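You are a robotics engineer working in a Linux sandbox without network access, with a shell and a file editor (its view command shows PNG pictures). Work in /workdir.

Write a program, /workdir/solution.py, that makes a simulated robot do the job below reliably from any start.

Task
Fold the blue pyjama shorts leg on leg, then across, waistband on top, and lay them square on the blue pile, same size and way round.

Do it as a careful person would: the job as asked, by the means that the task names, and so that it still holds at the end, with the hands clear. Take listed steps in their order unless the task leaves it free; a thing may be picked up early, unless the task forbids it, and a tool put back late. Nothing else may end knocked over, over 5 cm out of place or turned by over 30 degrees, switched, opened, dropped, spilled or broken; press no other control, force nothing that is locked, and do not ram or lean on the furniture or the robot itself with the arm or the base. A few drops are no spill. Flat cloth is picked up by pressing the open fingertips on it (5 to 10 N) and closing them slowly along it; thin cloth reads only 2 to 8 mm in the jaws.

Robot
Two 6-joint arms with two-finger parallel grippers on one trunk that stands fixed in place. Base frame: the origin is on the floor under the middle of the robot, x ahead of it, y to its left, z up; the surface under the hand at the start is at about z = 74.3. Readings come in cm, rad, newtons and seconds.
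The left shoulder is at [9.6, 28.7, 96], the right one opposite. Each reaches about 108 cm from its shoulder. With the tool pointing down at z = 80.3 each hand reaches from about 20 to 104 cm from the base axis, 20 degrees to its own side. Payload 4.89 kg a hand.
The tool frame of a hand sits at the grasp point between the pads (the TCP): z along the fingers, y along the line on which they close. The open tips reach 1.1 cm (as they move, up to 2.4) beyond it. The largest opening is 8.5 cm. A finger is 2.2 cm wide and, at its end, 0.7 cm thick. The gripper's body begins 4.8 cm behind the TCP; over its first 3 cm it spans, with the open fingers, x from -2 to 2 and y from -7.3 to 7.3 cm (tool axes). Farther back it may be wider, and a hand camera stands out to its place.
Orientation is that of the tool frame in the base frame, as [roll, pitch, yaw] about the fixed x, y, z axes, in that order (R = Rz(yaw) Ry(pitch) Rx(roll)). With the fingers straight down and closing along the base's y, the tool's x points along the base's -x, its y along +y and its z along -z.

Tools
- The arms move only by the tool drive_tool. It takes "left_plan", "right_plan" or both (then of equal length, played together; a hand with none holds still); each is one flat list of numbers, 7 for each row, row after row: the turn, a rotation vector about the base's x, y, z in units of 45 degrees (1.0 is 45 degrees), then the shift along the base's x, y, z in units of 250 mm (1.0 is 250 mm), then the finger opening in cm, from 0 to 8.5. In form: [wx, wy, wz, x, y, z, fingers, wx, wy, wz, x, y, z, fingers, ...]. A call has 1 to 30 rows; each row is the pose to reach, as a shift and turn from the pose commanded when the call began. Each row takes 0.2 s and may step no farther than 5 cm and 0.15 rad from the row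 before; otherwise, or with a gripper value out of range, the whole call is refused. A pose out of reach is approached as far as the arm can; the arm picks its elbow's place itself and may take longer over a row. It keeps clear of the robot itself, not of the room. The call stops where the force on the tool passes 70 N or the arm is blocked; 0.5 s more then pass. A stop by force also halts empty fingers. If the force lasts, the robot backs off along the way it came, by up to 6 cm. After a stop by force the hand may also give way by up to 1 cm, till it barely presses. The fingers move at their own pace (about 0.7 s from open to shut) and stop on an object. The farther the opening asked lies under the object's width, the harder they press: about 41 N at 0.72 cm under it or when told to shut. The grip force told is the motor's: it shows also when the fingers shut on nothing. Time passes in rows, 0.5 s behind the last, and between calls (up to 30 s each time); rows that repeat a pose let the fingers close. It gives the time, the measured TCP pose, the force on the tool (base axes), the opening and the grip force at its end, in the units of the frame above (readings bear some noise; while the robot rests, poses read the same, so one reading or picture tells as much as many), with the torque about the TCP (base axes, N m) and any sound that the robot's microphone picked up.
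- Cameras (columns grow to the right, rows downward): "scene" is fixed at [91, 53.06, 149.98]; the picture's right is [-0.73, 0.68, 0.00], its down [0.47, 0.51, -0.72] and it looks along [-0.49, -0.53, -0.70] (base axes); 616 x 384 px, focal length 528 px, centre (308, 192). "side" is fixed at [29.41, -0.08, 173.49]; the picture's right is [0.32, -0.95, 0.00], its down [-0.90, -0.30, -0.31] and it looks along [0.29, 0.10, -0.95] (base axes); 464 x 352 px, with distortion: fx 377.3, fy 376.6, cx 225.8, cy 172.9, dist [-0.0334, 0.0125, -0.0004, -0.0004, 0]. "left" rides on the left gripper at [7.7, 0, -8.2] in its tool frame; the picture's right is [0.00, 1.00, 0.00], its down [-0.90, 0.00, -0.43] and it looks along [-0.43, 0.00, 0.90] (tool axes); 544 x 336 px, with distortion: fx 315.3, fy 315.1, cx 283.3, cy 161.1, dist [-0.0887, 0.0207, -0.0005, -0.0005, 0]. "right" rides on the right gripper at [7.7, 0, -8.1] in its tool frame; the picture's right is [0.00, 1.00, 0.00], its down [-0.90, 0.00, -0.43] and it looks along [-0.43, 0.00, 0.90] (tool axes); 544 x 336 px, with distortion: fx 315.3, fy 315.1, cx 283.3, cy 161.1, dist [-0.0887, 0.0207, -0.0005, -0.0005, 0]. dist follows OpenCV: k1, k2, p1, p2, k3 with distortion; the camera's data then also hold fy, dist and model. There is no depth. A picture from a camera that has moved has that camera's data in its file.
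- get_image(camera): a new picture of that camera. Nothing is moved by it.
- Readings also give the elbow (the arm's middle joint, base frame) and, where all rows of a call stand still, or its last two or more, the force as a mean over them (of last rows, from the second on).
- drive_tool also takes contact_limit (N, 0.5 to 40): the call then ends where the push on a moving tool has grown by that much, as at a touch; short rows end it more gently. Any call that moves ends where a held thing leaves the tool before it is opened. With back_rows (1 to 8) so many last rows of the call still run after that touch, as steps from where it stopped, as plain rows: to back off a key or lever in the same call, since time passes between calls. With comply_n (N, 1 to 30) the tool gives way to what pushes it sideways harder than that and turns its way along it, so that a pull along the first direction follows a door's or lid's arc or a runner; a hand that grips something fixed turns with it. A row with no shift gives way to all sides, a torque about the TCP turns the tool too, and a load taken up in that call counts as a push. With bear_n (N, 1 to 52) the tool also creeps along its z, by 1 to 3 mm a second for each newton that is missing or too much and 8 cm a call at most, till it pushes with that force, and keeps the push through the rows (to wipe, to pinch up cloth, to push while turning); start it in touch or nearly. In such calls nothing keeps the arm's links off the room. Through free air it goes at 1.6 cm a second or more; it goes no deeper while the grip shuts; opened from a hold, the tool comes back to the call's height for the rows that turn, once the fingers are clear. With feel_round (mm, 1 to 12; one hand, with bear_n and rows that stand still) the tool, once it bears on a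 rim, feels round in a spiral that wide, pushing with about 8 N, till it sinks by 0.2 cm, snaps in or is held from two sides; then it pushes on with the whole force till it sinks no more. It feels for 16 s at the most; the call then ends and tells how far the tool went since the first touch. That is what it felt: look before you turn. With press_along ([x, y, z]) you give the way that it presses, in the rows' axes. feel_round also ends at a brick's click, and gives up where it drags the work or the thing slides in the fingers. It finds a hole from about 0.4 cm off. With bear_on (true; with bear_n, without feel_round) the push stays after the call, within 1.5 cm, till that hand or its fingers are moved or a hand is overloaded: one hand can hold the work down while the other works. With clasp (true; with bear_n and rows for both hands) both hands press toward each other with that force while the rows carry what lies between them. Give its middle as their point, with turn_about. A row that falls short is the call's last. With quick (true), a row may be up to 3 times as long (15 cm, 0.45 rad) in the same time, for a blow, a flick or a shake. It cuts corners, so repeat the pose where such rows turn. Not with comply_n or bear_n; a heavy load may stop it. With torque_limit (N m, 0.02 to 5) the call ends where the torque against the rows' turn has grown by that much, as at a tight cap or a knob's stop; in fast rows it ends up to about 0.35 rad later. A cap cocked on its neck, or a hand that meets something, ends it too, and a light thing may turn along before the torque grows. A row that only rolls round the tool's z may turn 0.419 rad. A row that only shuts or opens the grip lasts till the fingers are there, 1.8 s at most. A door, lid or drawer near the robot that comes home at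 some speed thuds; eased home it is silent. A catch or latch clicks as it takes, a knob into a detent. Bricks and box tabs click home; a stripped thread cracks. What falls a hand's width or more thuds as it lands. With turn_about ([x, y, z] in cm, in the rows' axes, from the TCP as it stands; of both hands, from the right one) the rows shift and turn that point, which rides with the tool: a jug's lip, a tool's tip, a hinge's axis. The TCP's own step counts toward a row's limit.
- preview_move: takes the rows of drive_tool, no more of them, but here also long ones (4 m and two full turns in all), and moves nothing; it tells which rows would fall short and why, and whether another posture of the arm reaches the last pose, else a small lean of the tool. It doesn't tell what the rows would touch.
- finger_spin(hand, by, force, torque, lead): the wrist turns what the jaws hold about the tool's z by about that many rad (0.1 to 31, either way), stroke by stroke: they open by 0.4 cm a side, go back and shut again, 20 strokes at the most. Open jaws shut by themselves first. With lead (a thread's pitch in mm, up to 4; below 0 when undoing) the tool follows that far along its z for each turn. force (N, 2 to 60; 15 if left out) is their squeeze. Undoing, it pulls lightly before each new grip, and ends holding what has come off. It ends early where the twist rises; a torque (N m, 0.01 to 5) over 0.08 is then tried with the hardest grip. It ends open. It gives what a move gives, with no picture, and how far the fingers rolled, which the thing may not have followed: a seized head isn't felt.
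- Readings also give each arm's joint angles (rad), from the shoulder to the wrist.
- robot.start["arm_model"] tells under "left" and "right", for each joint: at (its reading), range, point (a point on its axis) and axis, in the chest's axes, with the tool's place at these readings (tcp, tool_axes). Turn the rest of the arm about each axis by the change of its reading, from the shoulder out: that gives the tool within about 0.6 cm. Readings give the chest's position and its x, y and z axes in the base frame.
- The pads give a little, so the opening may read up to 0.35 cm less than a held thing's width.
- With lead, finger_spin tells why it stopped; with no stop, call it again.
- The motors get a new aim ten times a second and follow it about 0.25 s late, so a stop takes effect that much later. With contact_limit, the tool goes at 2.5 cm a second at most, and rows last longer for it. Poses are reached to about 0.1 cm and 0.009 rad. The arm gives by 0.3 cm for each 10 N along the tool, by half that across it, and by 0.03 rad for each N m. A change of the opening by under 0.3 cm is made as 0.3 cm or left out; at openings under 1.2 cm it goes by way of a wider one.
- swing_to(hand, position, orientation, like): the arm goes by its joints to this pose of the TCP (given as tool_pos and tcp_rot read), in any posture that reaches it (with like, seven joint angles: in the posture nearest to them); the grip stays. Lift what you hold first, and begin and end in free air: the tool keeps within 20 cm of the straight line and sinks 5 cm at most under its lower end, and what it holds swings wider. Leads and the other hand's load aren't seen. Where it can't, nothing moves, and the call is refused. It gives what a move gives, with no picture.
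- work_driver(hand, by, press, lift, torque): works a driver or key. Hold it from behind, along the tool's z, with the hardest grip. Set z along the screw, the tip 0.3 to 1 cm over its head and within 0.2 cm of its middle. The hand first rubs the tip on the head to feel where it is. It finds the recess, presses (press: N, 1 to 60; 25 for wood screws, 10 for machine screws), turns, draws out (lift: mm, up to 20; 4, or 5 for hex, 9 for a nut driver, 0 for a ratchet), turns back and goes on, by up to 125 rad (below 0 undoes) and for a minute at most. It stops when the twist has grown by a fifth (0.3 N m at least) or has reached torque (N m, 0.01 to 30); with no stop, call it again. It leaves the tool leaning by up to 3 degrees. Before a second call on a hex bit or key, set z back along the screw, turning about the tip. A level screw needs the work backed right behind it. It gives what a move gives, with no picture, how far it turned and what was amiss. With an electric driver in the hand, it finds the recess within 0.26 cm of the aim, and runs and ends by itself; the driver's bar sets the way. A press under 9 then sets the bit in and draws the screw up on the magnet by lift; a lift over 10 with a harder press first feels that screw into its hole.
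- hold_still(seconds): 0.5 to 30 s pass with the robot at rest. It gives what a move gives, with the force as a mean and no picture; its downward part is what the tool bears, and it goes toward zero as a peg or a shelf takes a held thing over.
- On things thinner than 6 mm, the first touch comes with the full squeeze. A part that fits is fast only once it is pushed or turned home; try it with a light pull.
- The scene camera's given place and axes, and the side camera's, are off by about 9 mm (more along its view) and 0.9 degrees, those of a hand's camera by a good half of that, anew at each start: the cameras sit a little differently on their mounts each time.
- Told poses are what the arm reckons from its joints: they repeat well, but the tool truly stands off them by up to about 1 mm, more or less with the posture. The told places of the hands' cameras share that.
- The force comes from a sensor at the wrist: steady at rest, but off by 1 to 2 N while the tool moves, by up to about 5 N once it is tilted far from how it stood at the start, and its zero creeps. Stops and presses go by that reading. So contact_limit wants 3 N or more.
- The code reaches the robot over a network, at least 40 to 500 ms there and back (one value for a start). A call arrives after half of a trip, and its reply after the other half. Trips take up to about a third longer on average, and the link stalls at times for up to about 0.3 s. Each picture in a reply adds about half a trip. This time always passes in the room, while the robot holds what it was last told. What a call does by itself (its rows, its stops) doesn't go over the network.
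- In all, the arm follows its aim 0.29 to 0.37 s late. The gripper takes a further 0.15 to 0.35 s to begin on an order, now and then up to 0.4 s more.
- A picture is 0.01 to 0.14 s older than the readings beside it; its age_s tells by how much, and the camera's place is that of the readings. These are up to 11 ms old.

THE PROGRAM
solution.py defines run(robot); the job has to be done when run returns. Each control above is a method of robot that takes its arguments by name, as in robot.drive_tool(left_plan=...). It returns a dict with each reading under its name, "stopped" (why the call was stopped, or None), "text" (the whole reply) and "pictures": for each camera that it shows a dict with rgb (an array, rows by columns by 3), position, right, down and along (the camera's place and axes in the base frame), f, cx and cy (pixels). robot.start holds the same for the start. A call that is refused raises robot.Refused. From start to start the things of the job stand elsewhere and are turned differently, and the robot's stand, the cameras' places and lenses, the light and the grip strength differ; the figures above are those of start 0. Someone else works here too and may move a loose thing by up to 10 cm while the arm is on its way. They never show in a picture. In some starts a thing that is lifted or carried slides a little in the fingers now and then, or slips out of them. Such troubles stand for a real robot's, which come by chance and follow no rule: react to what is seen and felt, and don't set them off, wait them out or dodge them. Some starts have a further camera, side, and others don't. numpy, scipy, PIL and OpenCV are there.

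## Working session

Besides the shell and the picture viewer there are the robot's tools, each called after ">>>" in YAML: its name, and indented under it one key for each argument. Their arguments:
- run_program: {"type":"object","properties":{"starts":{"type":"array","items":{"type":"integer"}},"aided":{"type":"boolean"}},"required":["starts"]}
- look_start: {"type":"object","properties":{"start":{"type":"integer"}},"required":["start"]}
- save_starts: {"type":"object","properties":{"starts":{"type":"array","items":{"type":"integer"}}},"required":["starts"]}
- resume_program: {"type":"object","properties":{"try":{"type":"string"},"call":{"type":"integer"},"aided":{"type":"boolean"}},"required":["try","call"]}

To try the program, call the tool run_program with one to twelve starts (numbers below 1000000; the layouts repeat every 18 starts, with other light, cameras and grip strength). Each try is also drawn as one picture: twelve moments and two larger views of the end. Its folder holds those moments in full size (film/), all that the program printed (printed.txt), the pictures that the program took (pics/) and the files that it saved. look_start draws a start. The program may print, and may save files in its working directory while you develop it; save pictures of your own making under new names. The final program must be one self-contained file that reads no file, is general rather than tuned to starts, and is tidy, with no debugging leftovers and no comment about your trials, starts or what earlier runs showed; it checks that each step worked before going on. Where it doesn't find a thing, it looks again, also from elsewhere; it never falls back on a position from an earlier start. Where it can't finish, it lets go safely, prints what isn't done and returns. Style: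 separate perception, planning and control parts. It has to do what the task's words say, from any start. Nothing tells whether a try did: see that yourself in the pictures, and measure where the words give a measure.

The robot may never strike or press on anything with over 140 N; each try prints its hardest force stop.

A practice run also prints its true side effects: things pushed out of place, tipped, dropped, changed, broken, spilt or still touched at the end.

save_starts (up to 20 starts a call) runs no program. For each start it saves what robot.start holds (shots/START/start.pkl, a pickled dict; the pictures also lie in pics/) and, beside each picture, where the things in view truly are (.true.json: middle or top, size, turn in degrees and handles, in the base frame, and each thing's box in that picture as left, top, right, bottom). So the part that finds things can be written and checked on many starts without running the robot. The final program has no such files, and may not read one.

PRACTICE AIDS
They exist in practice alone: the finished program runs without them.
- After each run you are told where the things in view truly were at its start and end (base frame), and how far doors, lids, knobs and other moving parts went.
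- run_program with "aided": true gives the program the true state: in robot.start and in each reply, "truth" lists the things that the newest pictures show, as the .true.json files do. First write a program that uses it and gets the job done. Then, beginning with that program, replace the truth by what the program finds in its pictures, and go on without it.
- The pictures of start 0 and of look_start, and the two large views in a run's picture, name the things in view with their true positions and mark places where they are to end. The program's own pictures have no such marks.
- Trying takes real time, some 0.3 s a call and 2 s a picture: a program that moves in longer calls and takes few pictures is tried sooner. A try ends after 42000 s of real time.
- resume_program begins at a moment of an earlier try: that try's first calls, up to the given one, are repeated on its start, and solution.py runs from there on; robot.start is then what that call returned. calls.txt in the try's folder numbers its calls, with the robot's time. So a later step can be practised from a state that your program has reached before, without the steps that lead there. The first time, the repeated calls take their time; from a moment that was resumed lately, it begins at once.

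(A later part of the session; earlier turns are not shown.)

```bash
cd /workdir; ls dev dev/src; wc -l dev/src/*.py
```

```text
dev:
a.txt
b.txt
base.py
chain.py
core.py
d2.sh
dry.py
e1.py
e10.py
e11.py
e12.py
e13.py
e14.py
e15.py
e16.py
e17.py
e18.py
e19.py
e2.py
e20.py
e3.py
e4.py
e5.py
e6.py
e7.py
e8.py
e9.py
ed.py
fin.py
gv.py
halved.pkl
hook.py
hooks.py
hv.py
jv.py
last.py
lay.pkl
lay2.pkl
lay3.pkl
lg.py
lib.py
lib2.py
m.jpg
m.py
m1.jpg
m2.jpg
mk.py
mkr.py
o.py
off.py
ort.py
p.py
raw.py
sc.py
scene0.jpg
scene1.jpg
sd.py
sheet.py
side0.jpg
side1.jpg
src
src_009
src_011
src_029
src_030
src_032
src_033
src_034
src_036
src_037
src_038
src_039
sv.py
t1.py
t10.py
t11.py
t12.py
t13.py
t14.py
t15.py
t16.py
t17.py
t18.py
t19.py
t2.py
t20.py
t21.py
t22.py
t23.py
t24.py
t3.py
t4.py
t5.py
t6.py
t7.py
t8.py
t9.py
tail.py
truths.py
vis.py
why.py
wv.py
x.py
x2.py
x3.py
xv.py
zv.py

dev/src:
1_model.py
2_perception.py
3_planning.py
4_control.py
5_task.py
6_run.py
  171 dev/src/1_model.py
  354 dev/src/2_perception.py
  366 dev/src/3_planning.py
  144 dev/src/4_control.py
  374 dev/src/5_task.py
   11 dev/src/6_run.py
 1420 total
```

```bash
cd /workdir/dev; cat src/1_model.py src/2_*.py
```

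```text
"""Fold the pyjama shorts leg on leg, then across, and lay them on the pile.

Lengths are in cm, angles in degrees, forces in newtons; places are in the base frame.
"""
from contextlib import suppress
from dataclasses import dataclass
from itertools import islice, product

import cv2
import numpy as np
from scipy.optimize import least_squares
from scipy.spatial import cKDTree
from scipy.spatial.transform import Rotation

HANDS = ("left", "right")
OTHER = {"left": "right", "right": "left"}
SIDE = {"left": 1, "right": -1}


class Setback(Exception):
    """A step did not have the effect that it should have had."""


class NotInView(Setback):
    """No picture shows what was looked for."""


# ======================================================================================
# Geometry, and models of the garment and the robot
# ======================================================================================

def unit(v):
    return v / np.linalg.norm(v, axis=-1, keepdims=True)


def distance(p, q):
    return np.linalg.norm(np.subtract(p, q), axis=-1)


def toward(angle):
    return np.array([np.cos(np.radians(angle)), np.sin(np.radians(angle))])


def bearing(v):
    return np.degrees(np.arctan2(v[1], v[0]))


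def wrap(angle, about=0.0):
    return (angle - about + 180) % 360 - 180 + about


@dataclass
class Frame:
    """A place and a heading on the table. Its axes are 'ahead' and 'left'."""
    origin: np.ndarray
    heading: float

    @property
    def axes(self):
        return np.array([toward(self.heading), toward(self.heading + 90)])

    def world(self, points):
        return self.origin + np.asarray(points) @ self.axes

    def local(self, points):
        return (points - self.origin) @ self.axes.T

    def moved(self, ahead, left=0.0, turn=0.0):
        return Frame(self.world((ahead, left)), self.heading + turn)

    def blend(self, other, share):
        return Frame(self.origin + share * (other.origin - self.origin),
                     self.heading + share * wrap(other.heading - self.heading))


def trace(polygon, spacing=0.2):
    """Evenly spaced points round a polygon."""
    return np.vstack([np.linspace(p, q, int(distance(p, q) / spacing) + 1, endpoint=False)
                      for p, q in zip(polygon, np.roll(polygon, -1, axis=0))])


# The outline of folded shorts, from the corner where the waistband meets the lengthwise fold.
# 'Ahead' points from the cross fold to the waistband.
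FOLDED = np.array([(0, 0), (-0.2, -19.1), (-4, -19.2), (-7.2, -21), (-7.1, -28.7), (-8.4, -30.3),
                   (-23.5, -29), (-27, -27.4), (-27.5, -25), (-26.6, 0.2)])
FOLDED_MIDDLE = (-13.5, -15.2)
FOLDED_WIDTH = 31.5
PILE_HEIGHT = 3.0
LENGTH = 47.0           # from the waistband to the hems
CROSS_FOLD = 26.0       # from the waistband
HEM_GAP = 3.0           # between legs that lie side by side, so that one hand spans both their edges
HEM_TO_HEM = 64.0       # between the hands, when they hold the outer hem corners taut
WAIST_SPAN = 29.5       # likewise for the ends of the waistband

# A pose is an array: the point between the fingertips, the yaw (at 0 the camera is on the
# robot's side of the hand), the lean (where the fingers point, as a level vector in degrees)
# and the opening.
XY, Z, TIP, YAW, LEAN, GAP = slice(0, 2), 2, slice(0, 3), 3, slice(4, 6), 6
OPEN = 8.5
DOWN = np.diag([-1.0, 1.0, -1.0])
CAMERA = np.array([7.7, 0.0, -8.2])
ARM_BASE = {hand: np.array([6.0, 42.0 * SIDE[hand], 96.0]) for hand in HANDS}
UPPER_ARM, FOREARM, WRIST_OFFSET, WRIST_LINK, TOOL_LENGTH = 42.5, 39.2, 13.4, 10.0, 24.2


def pose(xy, z, yaw, lean=(0, 0), gap=0.0):
    return np.array([*xy, z, yaw, *lean, gap], float)


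def shifted(old, by=(0, 0), up=0.0, gap=None):
    return pose(old[XY] + by, old[Z] + up, old[YAW], old[LEAN], old[GAP] if gap is None else gap)


def tip_reach(gap):
    """How far the fingertips stand beyond the TCP; they swing on a parallel linkage."""
    return np.sqrt(5.7 ** 2 - (gap / 2 - 0.6) ** 2) - 3.3


def lean_matrix(lean):
    return Rotation.from_rotvec(lean @ [[0, -1, 0], [1, 0, 0]], degrees=True).as_matrix()


def tool_frame(poses):
    """TCP and tool axes of one pose or of many."""
    yaw = Rotation.from_rotvec(poses[..., YAW, None] * [0, 0, 1], degrees=True).as_matrix()
    axes = lean_matrix(poses[..., LEAN]) @ yaw @ DOWN
    return poses[..., TIP] - axes[..., 2] * tip_reach(poses[..., GAP, None]), axes


def arm_bearing(hand, xy):
    """Direction of the plane in which an arm bends when its wrist is over xy."""
    way = (xy - ARM_BASE[hand][XY]).T
    return bearing(way) + SIDE[hand] * np.degrees(np.arcsin(np.minimum(1, WRIST_OFFSET / np.hypot(*way))))


def pose_of_tool(hand, tcp, axes, gap):
    fingers = axes[:, 2]
    lean = toward(bearing(fingers)) * np.degrees(np.arccos(np.clip(-fingers[Z], -1, 1)))
    yaw = bearing(-(lean_matrix(lean).T @ axes)[:, 0])
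    tip = tcp + fingers * tip_reach(gap)
    return pose(tip[XY], tip[Z], wrap(yaw, arm_bearing(hand, tip[XY])), lean, gap)


class Posture:
    """An arm at a series of poses: its stretch, its wrist roll, and its body as balls."""

    def __init__(self, hand, poses):
        tcp, axes = tool_frame(np.atleast_2d(poses))
        base, fingers, up = ARM_BASE[hand], axes[..., 2], np.array([0.0, 0.0, 1.0])
        wrist = tcp - TOOL_LENGTH * fingers
        out = np.c_[toward(arm_bearing(hand, wrist[:, XY])).T, np.zeros(len(wrist))]
        outboard = SIDE[hand] * np.cross(up, out)
        link = SIDE[hand] * unit(np.cross(fingers, outboard))
        knuckle = wrist - WRIST_LINK * link
        cuff = knuckle + WRIST_OFFSET * outboard
        self.stretch = distance(cuff, base)
        self.roll = np.degrees(np.arctan2((link * axes[..., 1]).sum(1), -(link * axes[..., 0]).sum(1)))
        bend = (UPPER_ARM ** 2 + self.stretch ** 2 - FOREARM ** 2) / (2 * UPPER_ARM * self.stretch)
        rise = np.arcsin((cuff - base)[:, Z] / self.stretch) + np.arccos(np.clip(bend, -1, 1))
        elbow = base + UPPER_ARM * (np.cos(rise)[:, None] * out + np.sin(rise)[:, None] * up)
        camera = tcp + axes @ CAMERA
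        links = [(base - WRIST_OFFSET * outboard, elbow - WRIST_OFFSET * outboard, 6.0, 9),
                 (elbow - (WRIST_OFFSET + 2) * outboard, elbow, 6.6, 4),
                 (elbow, cuff, 5.0, 9),
                 (cuff + 2 * outboard, knuckle, 4.5, 4),
                 (knuckle - 2 * link, wrist, 4.5, 4),
                 (wrist - 2 * fingers, tcp - 9 * fingers, 4.5, 5),
                 (tcp + axes @ [0, -5, -6], tcp + axes @ [0, 5, -6], 2.5, 4),
                 (camera, camera - 2 * fingers, 3.0, 2)]
        self.balls = np.concatenate([np.linspace(p, q, n, axis=1) for p, q, _, n in links], axis=1)
        self.radii = np.concatenate([np.full(n, radius) for _, _, radius, n in links])


# ======================================================================================
# Perception
# ======================================================================================

def disc(radius):
    return cv2.getStructuringElement(cv2.MORPH_ELLIPSE, (2 * radius + 1, 2 * radius + 1))


def grid(low, high, cell):
    x, y = np.meshgrid(np.arange(low[0], high[0], cell), np.arange(low[1], high[1], cell),
                       indexing="ij")
    return np.dstack([x, y])


class View:
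    """A picture from a hand camera: where it shows cloth, and where the robot is in the way."""

    def __init__(self, picture, hand, poses, mount):
        self.lens = np.array([[picture["f"], 0, picture["cx"]],
                              [0, picture.get("fy", picture["f"]), picture["cy"]], [0, 0, 1]], float)
        self.distortion = np.array(picture.get("dist", np.zeros(5)), float)
        self.told_eye = np.array(picture["position"], float)
        self.told_axes = np.column_stack([picture[k] for k in ("right", "down", "along")])
        self.correct(mount)
        self.hand = hand
        rgb = cv2.GaussianBlur(picture["rgb"].astype(np.float32), (0, 0), 0.8)
        pale = rgb[rgb[..., 0] >= np.percentile(rgb[..., 0], 90)]
        self.rgb = rgb / np.median(pale, axis=0)
        red, blue = self.rgb[..., 0], self.rgb[..., 2]
        self.cloth = cv2.morphologyEx(np.uint8(blue - red > 0.16 * (blue + red + 0.05)),
                                      cv2.MORPH_OPEN, disc(1))
        self.clear = self._clear_of_robot(hand, poses, doubt=0.4 if mount.any() else 0.8)

    def correct(self, mount):
        """Allow for the camera's shift and turn on its mount."""
        self.eye = self.told_eye + self.told_axes @ mount[:3]
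        self.axes = self.told_axes @ Rotation.from_rotvec(mount[3:], degrees=True).as_matrix()

    def _clear_of_robot(self, hand, poses, doubt):
        clear = np.zeros_like(self.cloth)
        clear[2:-2, 2:-2] = 1
        tcp, axes = tool_frame(poses[hand])
        gap = poses[hand][GAP]
        for side in (1, -1):
            finger = [(x, side * (gap / 2 + y), z)
                      for z, half, thick in ((tip_reach(gap) + doubt, 1.1, 1.0), (-5, 1.8, 3.2))
                      for x in (-half - doubt, half + doubt) for y in (-doubt, thick + doubt)]
            pixels = self.project(tcp + finger @ axes.T)
            cv2.fillConvexPoly(clear, cv2.convexHull(pixels.astype(np.int32)), 0)
        arm = Posture(OTHER[hand], poses[OTHER[hand]])
        shell = unit(np.array([d for d in product((-1.0, 0, 1), repeat=3) if any(d)]))
        for ball, radius in zip(arm.balls[0], arm.radii + 1):
            if (ball - self.eye) @ self.axes[:, 2] > radius + 3:
                pixels = self.project(ball + radius * shell)
                cv2.fillConvexPoly(clear, cv2.convexHull(pixels.astype(np.int32)), 0)
        return clear

    def project(self, points):
        seen = (points - self.eye) @ self.axes
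        x, y = np.moveaxis(np.clip(seen[..., :2] / np.maximum(seen[..., 2:], 1e-3), -2, 2), -1, 0)
        k1, k2, p1, p2, k3 = self.distortion
        r = x * x + y * y
        gain = 1 + r * (k1 + r * (k2 + r * k3))
        bent = np.stack([x * gain + 2 * p1 * x * y + p2 * (r + 2 * x * x),
                         y * gain + 2 * p2 * x * y + p1 * (r + 2 * y * y)], axis=-1)
        return bent * self.lens.diagonal()[:2] + self.lens[:2, 2]

    def sample(self, image, places, z):
        """The image's values at a grid of places on the level z."""
        pixels = self.project(np.dstack([places, np.full(places.shape[:2], z)]))
        return cv2.remap(np.float32(image), np.float32(pixels), None, cv2.INTER_LINEAR)

    def edge_rays(self):
        """Rays in the camera's axes to the visible edges of cloth."""
        edge = self.cloth - cv2.erode(self.cloth, disc(1))
        rows, columns = np.nonzero(edge & cv2.erode(self.clear, disc(2)))
        if len(rows) < 50:
            return np.empty((0, 3))
        flat = cv2.undistortPoints(np.float64(np.c_[columns, rows])[:, None], self.lens, self.distortion)
        return np.c_[flat[:, 0], np.ones(len(flat))]

    def locate(self, rays, z):
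        rays = rays @ self.axes.T
        return self.eye[XY] + rays[:, XY] * (z - self.eye[Z]) / rays[:, Z, None]


def estimate_mount(groups, z):
    """A camera's error on its mount. The views of a group share their eye, so they must agree."""
    groups = [[(view, view.edge_rays()) for view in group] for group in groups]
    pairs = [(a, b) for group in groups for a, b in product(group, group)
             if a is not b and len(a[1]) and len(b[1])]
    mount = np.zeros(6)

    def misfit(trial, matches):
        errors = [trial / 0.5]
        for view, rays, other, other_rays, normals in matches:
            view.correct(trial)
            other.correct(trial)
            errors.append(3 * ((view.locate(rays, z) - other.locate(other_rays, z)) * normals).sum(1))
        return np.concatenate(errors)

    for gate in (2.5, 1.5, 0.8, 0.4, 0.25):
        matches = []
        for (view, rays), (other, other_rays) in pairs:
            view.correct(mount)
            other.correct(mount)
            points, edge = view.locate(rays[::4], z), other.locate(other_rays, z)
            gaps, near = cKDTree(edge).query(points, k=12)
            shared = other.sample(other.clear, points[None], z)[0] > 0.9
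            good = shared & (gaps[:, 0] < gate)
            if good.sum() < 0.4 * shared.sum() - 5:
                raise Setback("the pictures for the calibration disagree")
            spread = edge[near[good]] - edge[near[good]].mean(1, keepdims=True)
            normals = np.linalg.eigh(spread.transpose(0, 2, 1) @ spread)[1][..., 0]
            matches.append((view, rays[::4][good], other, other_rays[near[good, 0]], normals))
        mount = least_squares(misfit, mount, args=(matches,)).x
    return mount


@dataclass
class Corner:
    tip: np.ndarray
    inward: float       # bearing of the bisector
    angle: float        # between the two edges


@dataclass
class Patch:
    """A connected piece of cloth as seen from above."""
    points: np.ndarray  # fill it, one to a cell
    edge: np.ndarray    # those on its visible outline
    whole: bool         # no part of the outline is hidden
    shadow: np.ndarray  # how much darker each point is than the cloth on both sides of it
    CELL = 0.2

    @property
    def area(self):
        return len(self.points) * self.CELL ** 2

    @property
    def middle(self):
        return self.points.mean(0)

    def corner(self, outward, near=None, within=14):
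        """The corner that stands out farthest along a bearing."""
        points = self.points if near is None else self.points[distance(self.points, near) < within]
        if len(points) == 0:
            raise Setback("the corner is not where it was")
        for _ in range(2):
            extent = points @ toward(outward)
            tip = points[(extent > extent.max() - 0.3) & (distance(points, points[extent.argmax()]) < 2)].mean(0)
            around = self.points[distance(self.points, tip) < 6]
            outward = bearing(tip - around.mean(0))
            points = around[distance(around, tip) < 3]
        return Corner(tip, wrap(outward + 180), 360 * len(around) * self.CELL ** 2 / (np.pi * 6 ** 2))

    def corner_again(self, old):
        """A corner that was seen before; it is sought farther afield if it has left its place."""
        corner = self.corner(old.inward + 180, old.tip, within=4 + distance(self.points, old.tip).min())
        if distance(corner.tip, old.tip) < 3 and corner.angle < 200:
            return corner
        return self.corner(old.inward + 180, old.tip)

    def sharp_corner(self, outward, near=None, within=14):
        """A corner along a bearing; where a plain edge faces that way, one of its ends."""
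        return min((self.corner(outward + turn, near, within) for turn in (0, 20, -20, 40, -40)),
                   key=lambda corner: max(corner.angle, 135))


def find_patches(views, z, middle, radius, without=None):
    """The pieces of cloth round a place, largest first; a polygon may be left out."""
    low = np.asarray(middle) - radius
    places = grid(low, low + 2 * np.asarray(radius), Patch.CELL)
    votes, shadows, weights = np.zeros((3, *places.shape[:2]))
    for view in views:
        layers = np.dstack([view.cloth, view.clear, np.log(view.rgb[..., 2] + 0.02)])
        cloth, clear, light = cv2.split(view.sample(layers, places, z))
        slant = distance(places, view.eye[XY]) / (view.eye[Z] - z)
        weight = (clear > 0.99) / (0.1 + slant ** 2) ** 2
        votes += weight * cloth
        shadows += weight * cv2.morphologyEx(cv2.GaussianBlur(light, (0, 0), 1.9), cv2.MORPH_BLACKHAT, disc(7))
        weights += weight
    mask = np.uint8(votes > weights / 2)
    if without is not None:
        cv2.fillPoly(mask, [np.int32((without - low)[:, ::-1] / Patch.CELL)], 0)
    mask = cv2.morphologyEx(mask, cv2.MORPH_OPEN, disc(1))
    hidden = cv2.dilate(np.uint8(weights == 0), disc(2), borderType=cv2.BORDER_CONSTANT, borderValue=1)
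    patches = []
    for contour in cv2.findContours(mask, cv2.RETR_EXTERNAL, cv2.CHAIN_APPROX_NONE)[0]:
        if cv2.contourArea(contour) * Patch.CELL ** 2 > 20:
            inside = np.nonzero(cv2.drawContours(np.zeros_like(mask), [contour], 0, 1, cv2.FILLED) & mask)
            rim = contour[:, 0, 1], contour[:, 0, 0]
            seen = hidden[rim] == 0
            patches.append(Patch(places[inside], places[rim][seen], seen.mean() > 0.98,
                                 shadows[inside] / weights[inside]))
    return sorted(patches, key=lambda patch: -patch.area)


def fit_outline(outline, patch, headings=range(0, 360, 30)):
    """The frame that lays a model outline best on a patch, and the mean gap that remains."""
    model, edge = trace(outline, 0.7), cKDTree(patch.edge)
    fits = []
    for heading in headings:
        frame = Frame(np.zeros(2), heading)
        frame.origin = patch.middle - frame.world(model.mean(0))
        for scale in np.geomspace(6, 0.5, 30):
            gaps, near = edge.query(frame.world(model))
            weight = 1 / (1 + (gaps / scale) ** 2)
            centre, target = (np.average(p, axis=0, weights=weight) for p in (model, patch.edge[near]))
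            m = (weight * (model - centre).T) @ (patch.edge[near] - target)
            frame = Frame(np.zeros(2), bearing([m[0, 0] + m[1, 1], m[0, 1] - m[1, 0]]))
            frame.origin = target - frame.world(centre)
        fits.append((frame, np.minimum(gaps, 3).mean()))
    return min(fits, key=lambda fit: fit[1])


def find_pile(views, z, near):
    """The frame of the pile's outline, or None if no patch near that place has it."""
    fits = [fit_outline(FOLDED, patch) for patch in find_patches(views, z, near, (32, 32)) if patch.area > 500]
    log("pilefit", [fit[1] for fit in fits])
    return next((frame for frame, misfit in fits if misfit < 0.8), None)


def find_pinch_spots(shorts, front, offset):
    """Places well inside a heap and beyond the table's front edge, from one side of the heap to its middle."""
    depth = np.minimum(cKDTree(shorts.edge).query(shorts.points)[0], front.local(shorts.points)[:, 0] - 2)
    inner = shorts.points[depth >= min(2, depth.max())]
    return inner[cKDTree(inner).query(shorts.middle + np.outer((1, 0.7, 0), offset @ front.axes))[1]]


def find_wide_corners(shorts, heading):
    """Two corners of shorts that lie stretched along a diagonal: the apex ahead, and the end far from it."""
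    corners = {hand: shorts.corner(heading + 100 * SIDE[hand]) for hand in HANDS}
    apex = shorts.corner(heading)
    corners[min(HANDS, key=lambda hand: distance(corners[hand].tip, apex.tip))] = apex
    return corners


def find_waist_corners(shorts, heading):
    """The ends of a straight edge ahead that is about as long as the waistband, or None."""
    outline = cKDTree(shorts.edge)
    for turn in (0, 15, -15, 30, -30):
        near = shorts.middle + 15 * toward(heading + turn)
        corners = {hand: shorts.corner(heading + turn + 30 * SIDE[hand], near, within=26) for hand in HANDS}
        left, right = corners.values()
        if (26.5 < distance(left.tip, right.tip) < 41 and max(left.angle, right.angle) < 160
                and abs(wrap(bearing(left.tip - right.tip) - 90 - heading)) < 40
                and outline.query(np.linspace(left.tip, right.tip))[0].max() < 4):
            return corners
    return None


def find_waistband(shorts, heading):
    """The frame at the top of the open shorts' line of symmetry, or None if no waistband lies there."""
    outline, best, axis = cKDTree(shorts.edge), 0.8, None
    for turn in np.arange(-36, 37, 1.5):
        frame = Frame(shorts.middle, heading + turn)
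        edge = frame.local(shorts.edge[::3])
        band, hips, rim = (edge[edge[:, 0] > edge[:, 0].max() - depth] for depth in (3.5, 8, 12))
        if np.ptp(band[:, 1]) < 27 or not 33 < np.ptp(hips[:, 1]) < 48:
            continue
        for left in (rim[:, 1].min() + rim[:, 1].max()) / 2 + np.arange(-1.5, 1.6, 0.25):
            misfit = np.minimum(outline.query(frame.world(rim * (1, -1) + (0, 2 * left)))[0], 1.5).mean()
            if misfit < best:
                best, axis = misfit, frame.moved(0, left)
    if not axis:
        return None
    along, across = axis.local(shorts.points).T
    return axis.moved(along[np.abs(across) < 3].max())


def find_legs(shorts, heading):
    """The waistband and the inner corners of the hems, or None unless the legs lie side by side."""
    waist = shorts.area > 1500 and find_waistband(shorts, heading)
    if not waist:
        return None
    along, across = waist.local(shorts.points).T
    hem = max(along[np.abs(across - 7 * side) < 7].min() for side in SIDE.values())
    section = np.sort(across[(np.abs(across) < 16) & (np.abs(along - hem - 5) < 0.3)])
    gap = np.diff(section).argmax()
    log("# legs", round(shorts.area), round(hem), np.diff(section).max().round(1))
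    if hem > -35 or section[gap + 1] - section[gap] < 0.6:
        return None
    tips = {}
    for hand in HANDS:
        out = SIDE[hand] * (across - section[gap:gap + 2].mean())
        tips[hand] = shorts.points[np.where((out > 0) & (out < 12), along + 0.7 * out, 0).argmin()]
    return (waist, tips) if abs(np.subtract(*tips.values()) @ waist.axes[0]) < 7 else None


def find_long_fold(shorts, heading):
    """The frame at the waist end of the fold, or None unless the shorts lie neatly leg on leg."""
    top, bottom = (shorts.corner(heading + turn).tip for turn in (45, 135))
    log("# halved", round(shorts.area), distance(top, bottom).round(1))
    if not (1090 < shorts.area < 1340 and 42 < distance(top, bottom) < 51):
        return None
    fold = Frame(top, bearing(top - bottom))
    along, across = fold.local(shorts.points).T
    hollow = -min(across[np.abs(along + way) < 1].max() for way in range(3, 40, 3))
    plain = (along < -7) & (across < -5) & (cKDTree(shorts.edge).query(shorts.points)[0] > 2.5)
    crease = np.percentile(shorts.shadow[plain], 99.5)
    log("#", hollow.round(1), np.ptp(across[along > -4]).round(1), np.ptp(across).round(1), crease.round(2))
    neat = hollow < 1.5 and crease < 0.19 and 16.5 < np.ptp(across[along > -4]) < 23 and 27.3 < np.ptp(across) < 30.3
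    return fold if neat else None


def lies_square(stack, pile):
    """Whether the outline of pile and shorts together is still that of the pile."""
    outline = pile.local(stack.edge)
    beyond = np.r_[outline.max(0) - FOLDED.max(0), FOLDED.min(0) - outline.min(0)]
    log("# beyond", beyond.round(1))
    return np.abs(beyond).max() < 2.3


def find_table_edges(views, z, inside):
    """The table's front edge as a frame that points across the table, and the table's depth."""
    places = grid((5, inside[1] - 50), (150, inside[1] + 50), 0.5)
    front, back = [], []
    for view in views:
        usable = view.clear & (1 - cv2.dilate(view.cloth, disc(14)))
        shade, seen = np.moveaxis(view.sample(np.dstack([view.rgb[..., 2], usable]), places, z), -1, 0)
        step = np.abs(np.log((shade[4:] + 0.02) / (shade[:-4] + 0.02))) > 0.2
        step &= (seen[4:] > 0.99) & (seen[:-4] > 0.99)
        for column in range(places.shape[1]):
            hits = places[2:-2, column][step[:, column]]
            front.extend(hits[hits[:, 0] < inside[0]][-1:] - [1, 0])
            back.extend(hits[hits[:, 0] > inside[0]][:1] + [1, 0])
    if min(len(front), len(back)) < 60:
        raise Setback("the table's edges are not in view")

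    def best_line(points, heading):
        offsets = np.sort(np.array(points) @ toward(heading))
        counts = np.searchsorted(offsets, offsets + 1.5) - np.arange(len(offsets))
        return counts.max(), heading, offsets[counts.argmax() + counts.max() // 2]

    _, heading, offset = max(best_line(front, heading) for heading in np.arange(-30, 30, 0.5))
    return Frame(offset * toward(heading), heading), best_line(back, heading)[2] - offset


def find_plants(views, z, front, depth):
    """Places on the table above which every view that covers them shows leaves."""
    places = front.world(grid((0, -110), (depth, 130), 1.0))
    free = np.zeros(places.shape[:2], bool)
    leafy = {hand: free.copy() for hand in HANDS}
    for view in views:
        red, green, blue = np.moveaxis(cv2.blur(view.rgb, (5, 5)), -1, 0)
        leaves = np.uint8((green > 1.25 * blue) & (green > red) & (blue < 0.3))
        leaves = cv2.dilate(cv2.morphologyEx(leaves, cv2.MORPH_OPEN, disc(1)), disc(6))
        hit, seen = np.moveaxis(view.sample(np.dstack([leaves, view.clear]), places, z + 20), -1, 0)
        leafy[view.hand] |= (seen > 0.99) & (hit > 0.5)
        free |= (seen > 0.99) & (hit < 0.5)
    return places[leafy["left"] & leafy["right"] & ~free]
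```

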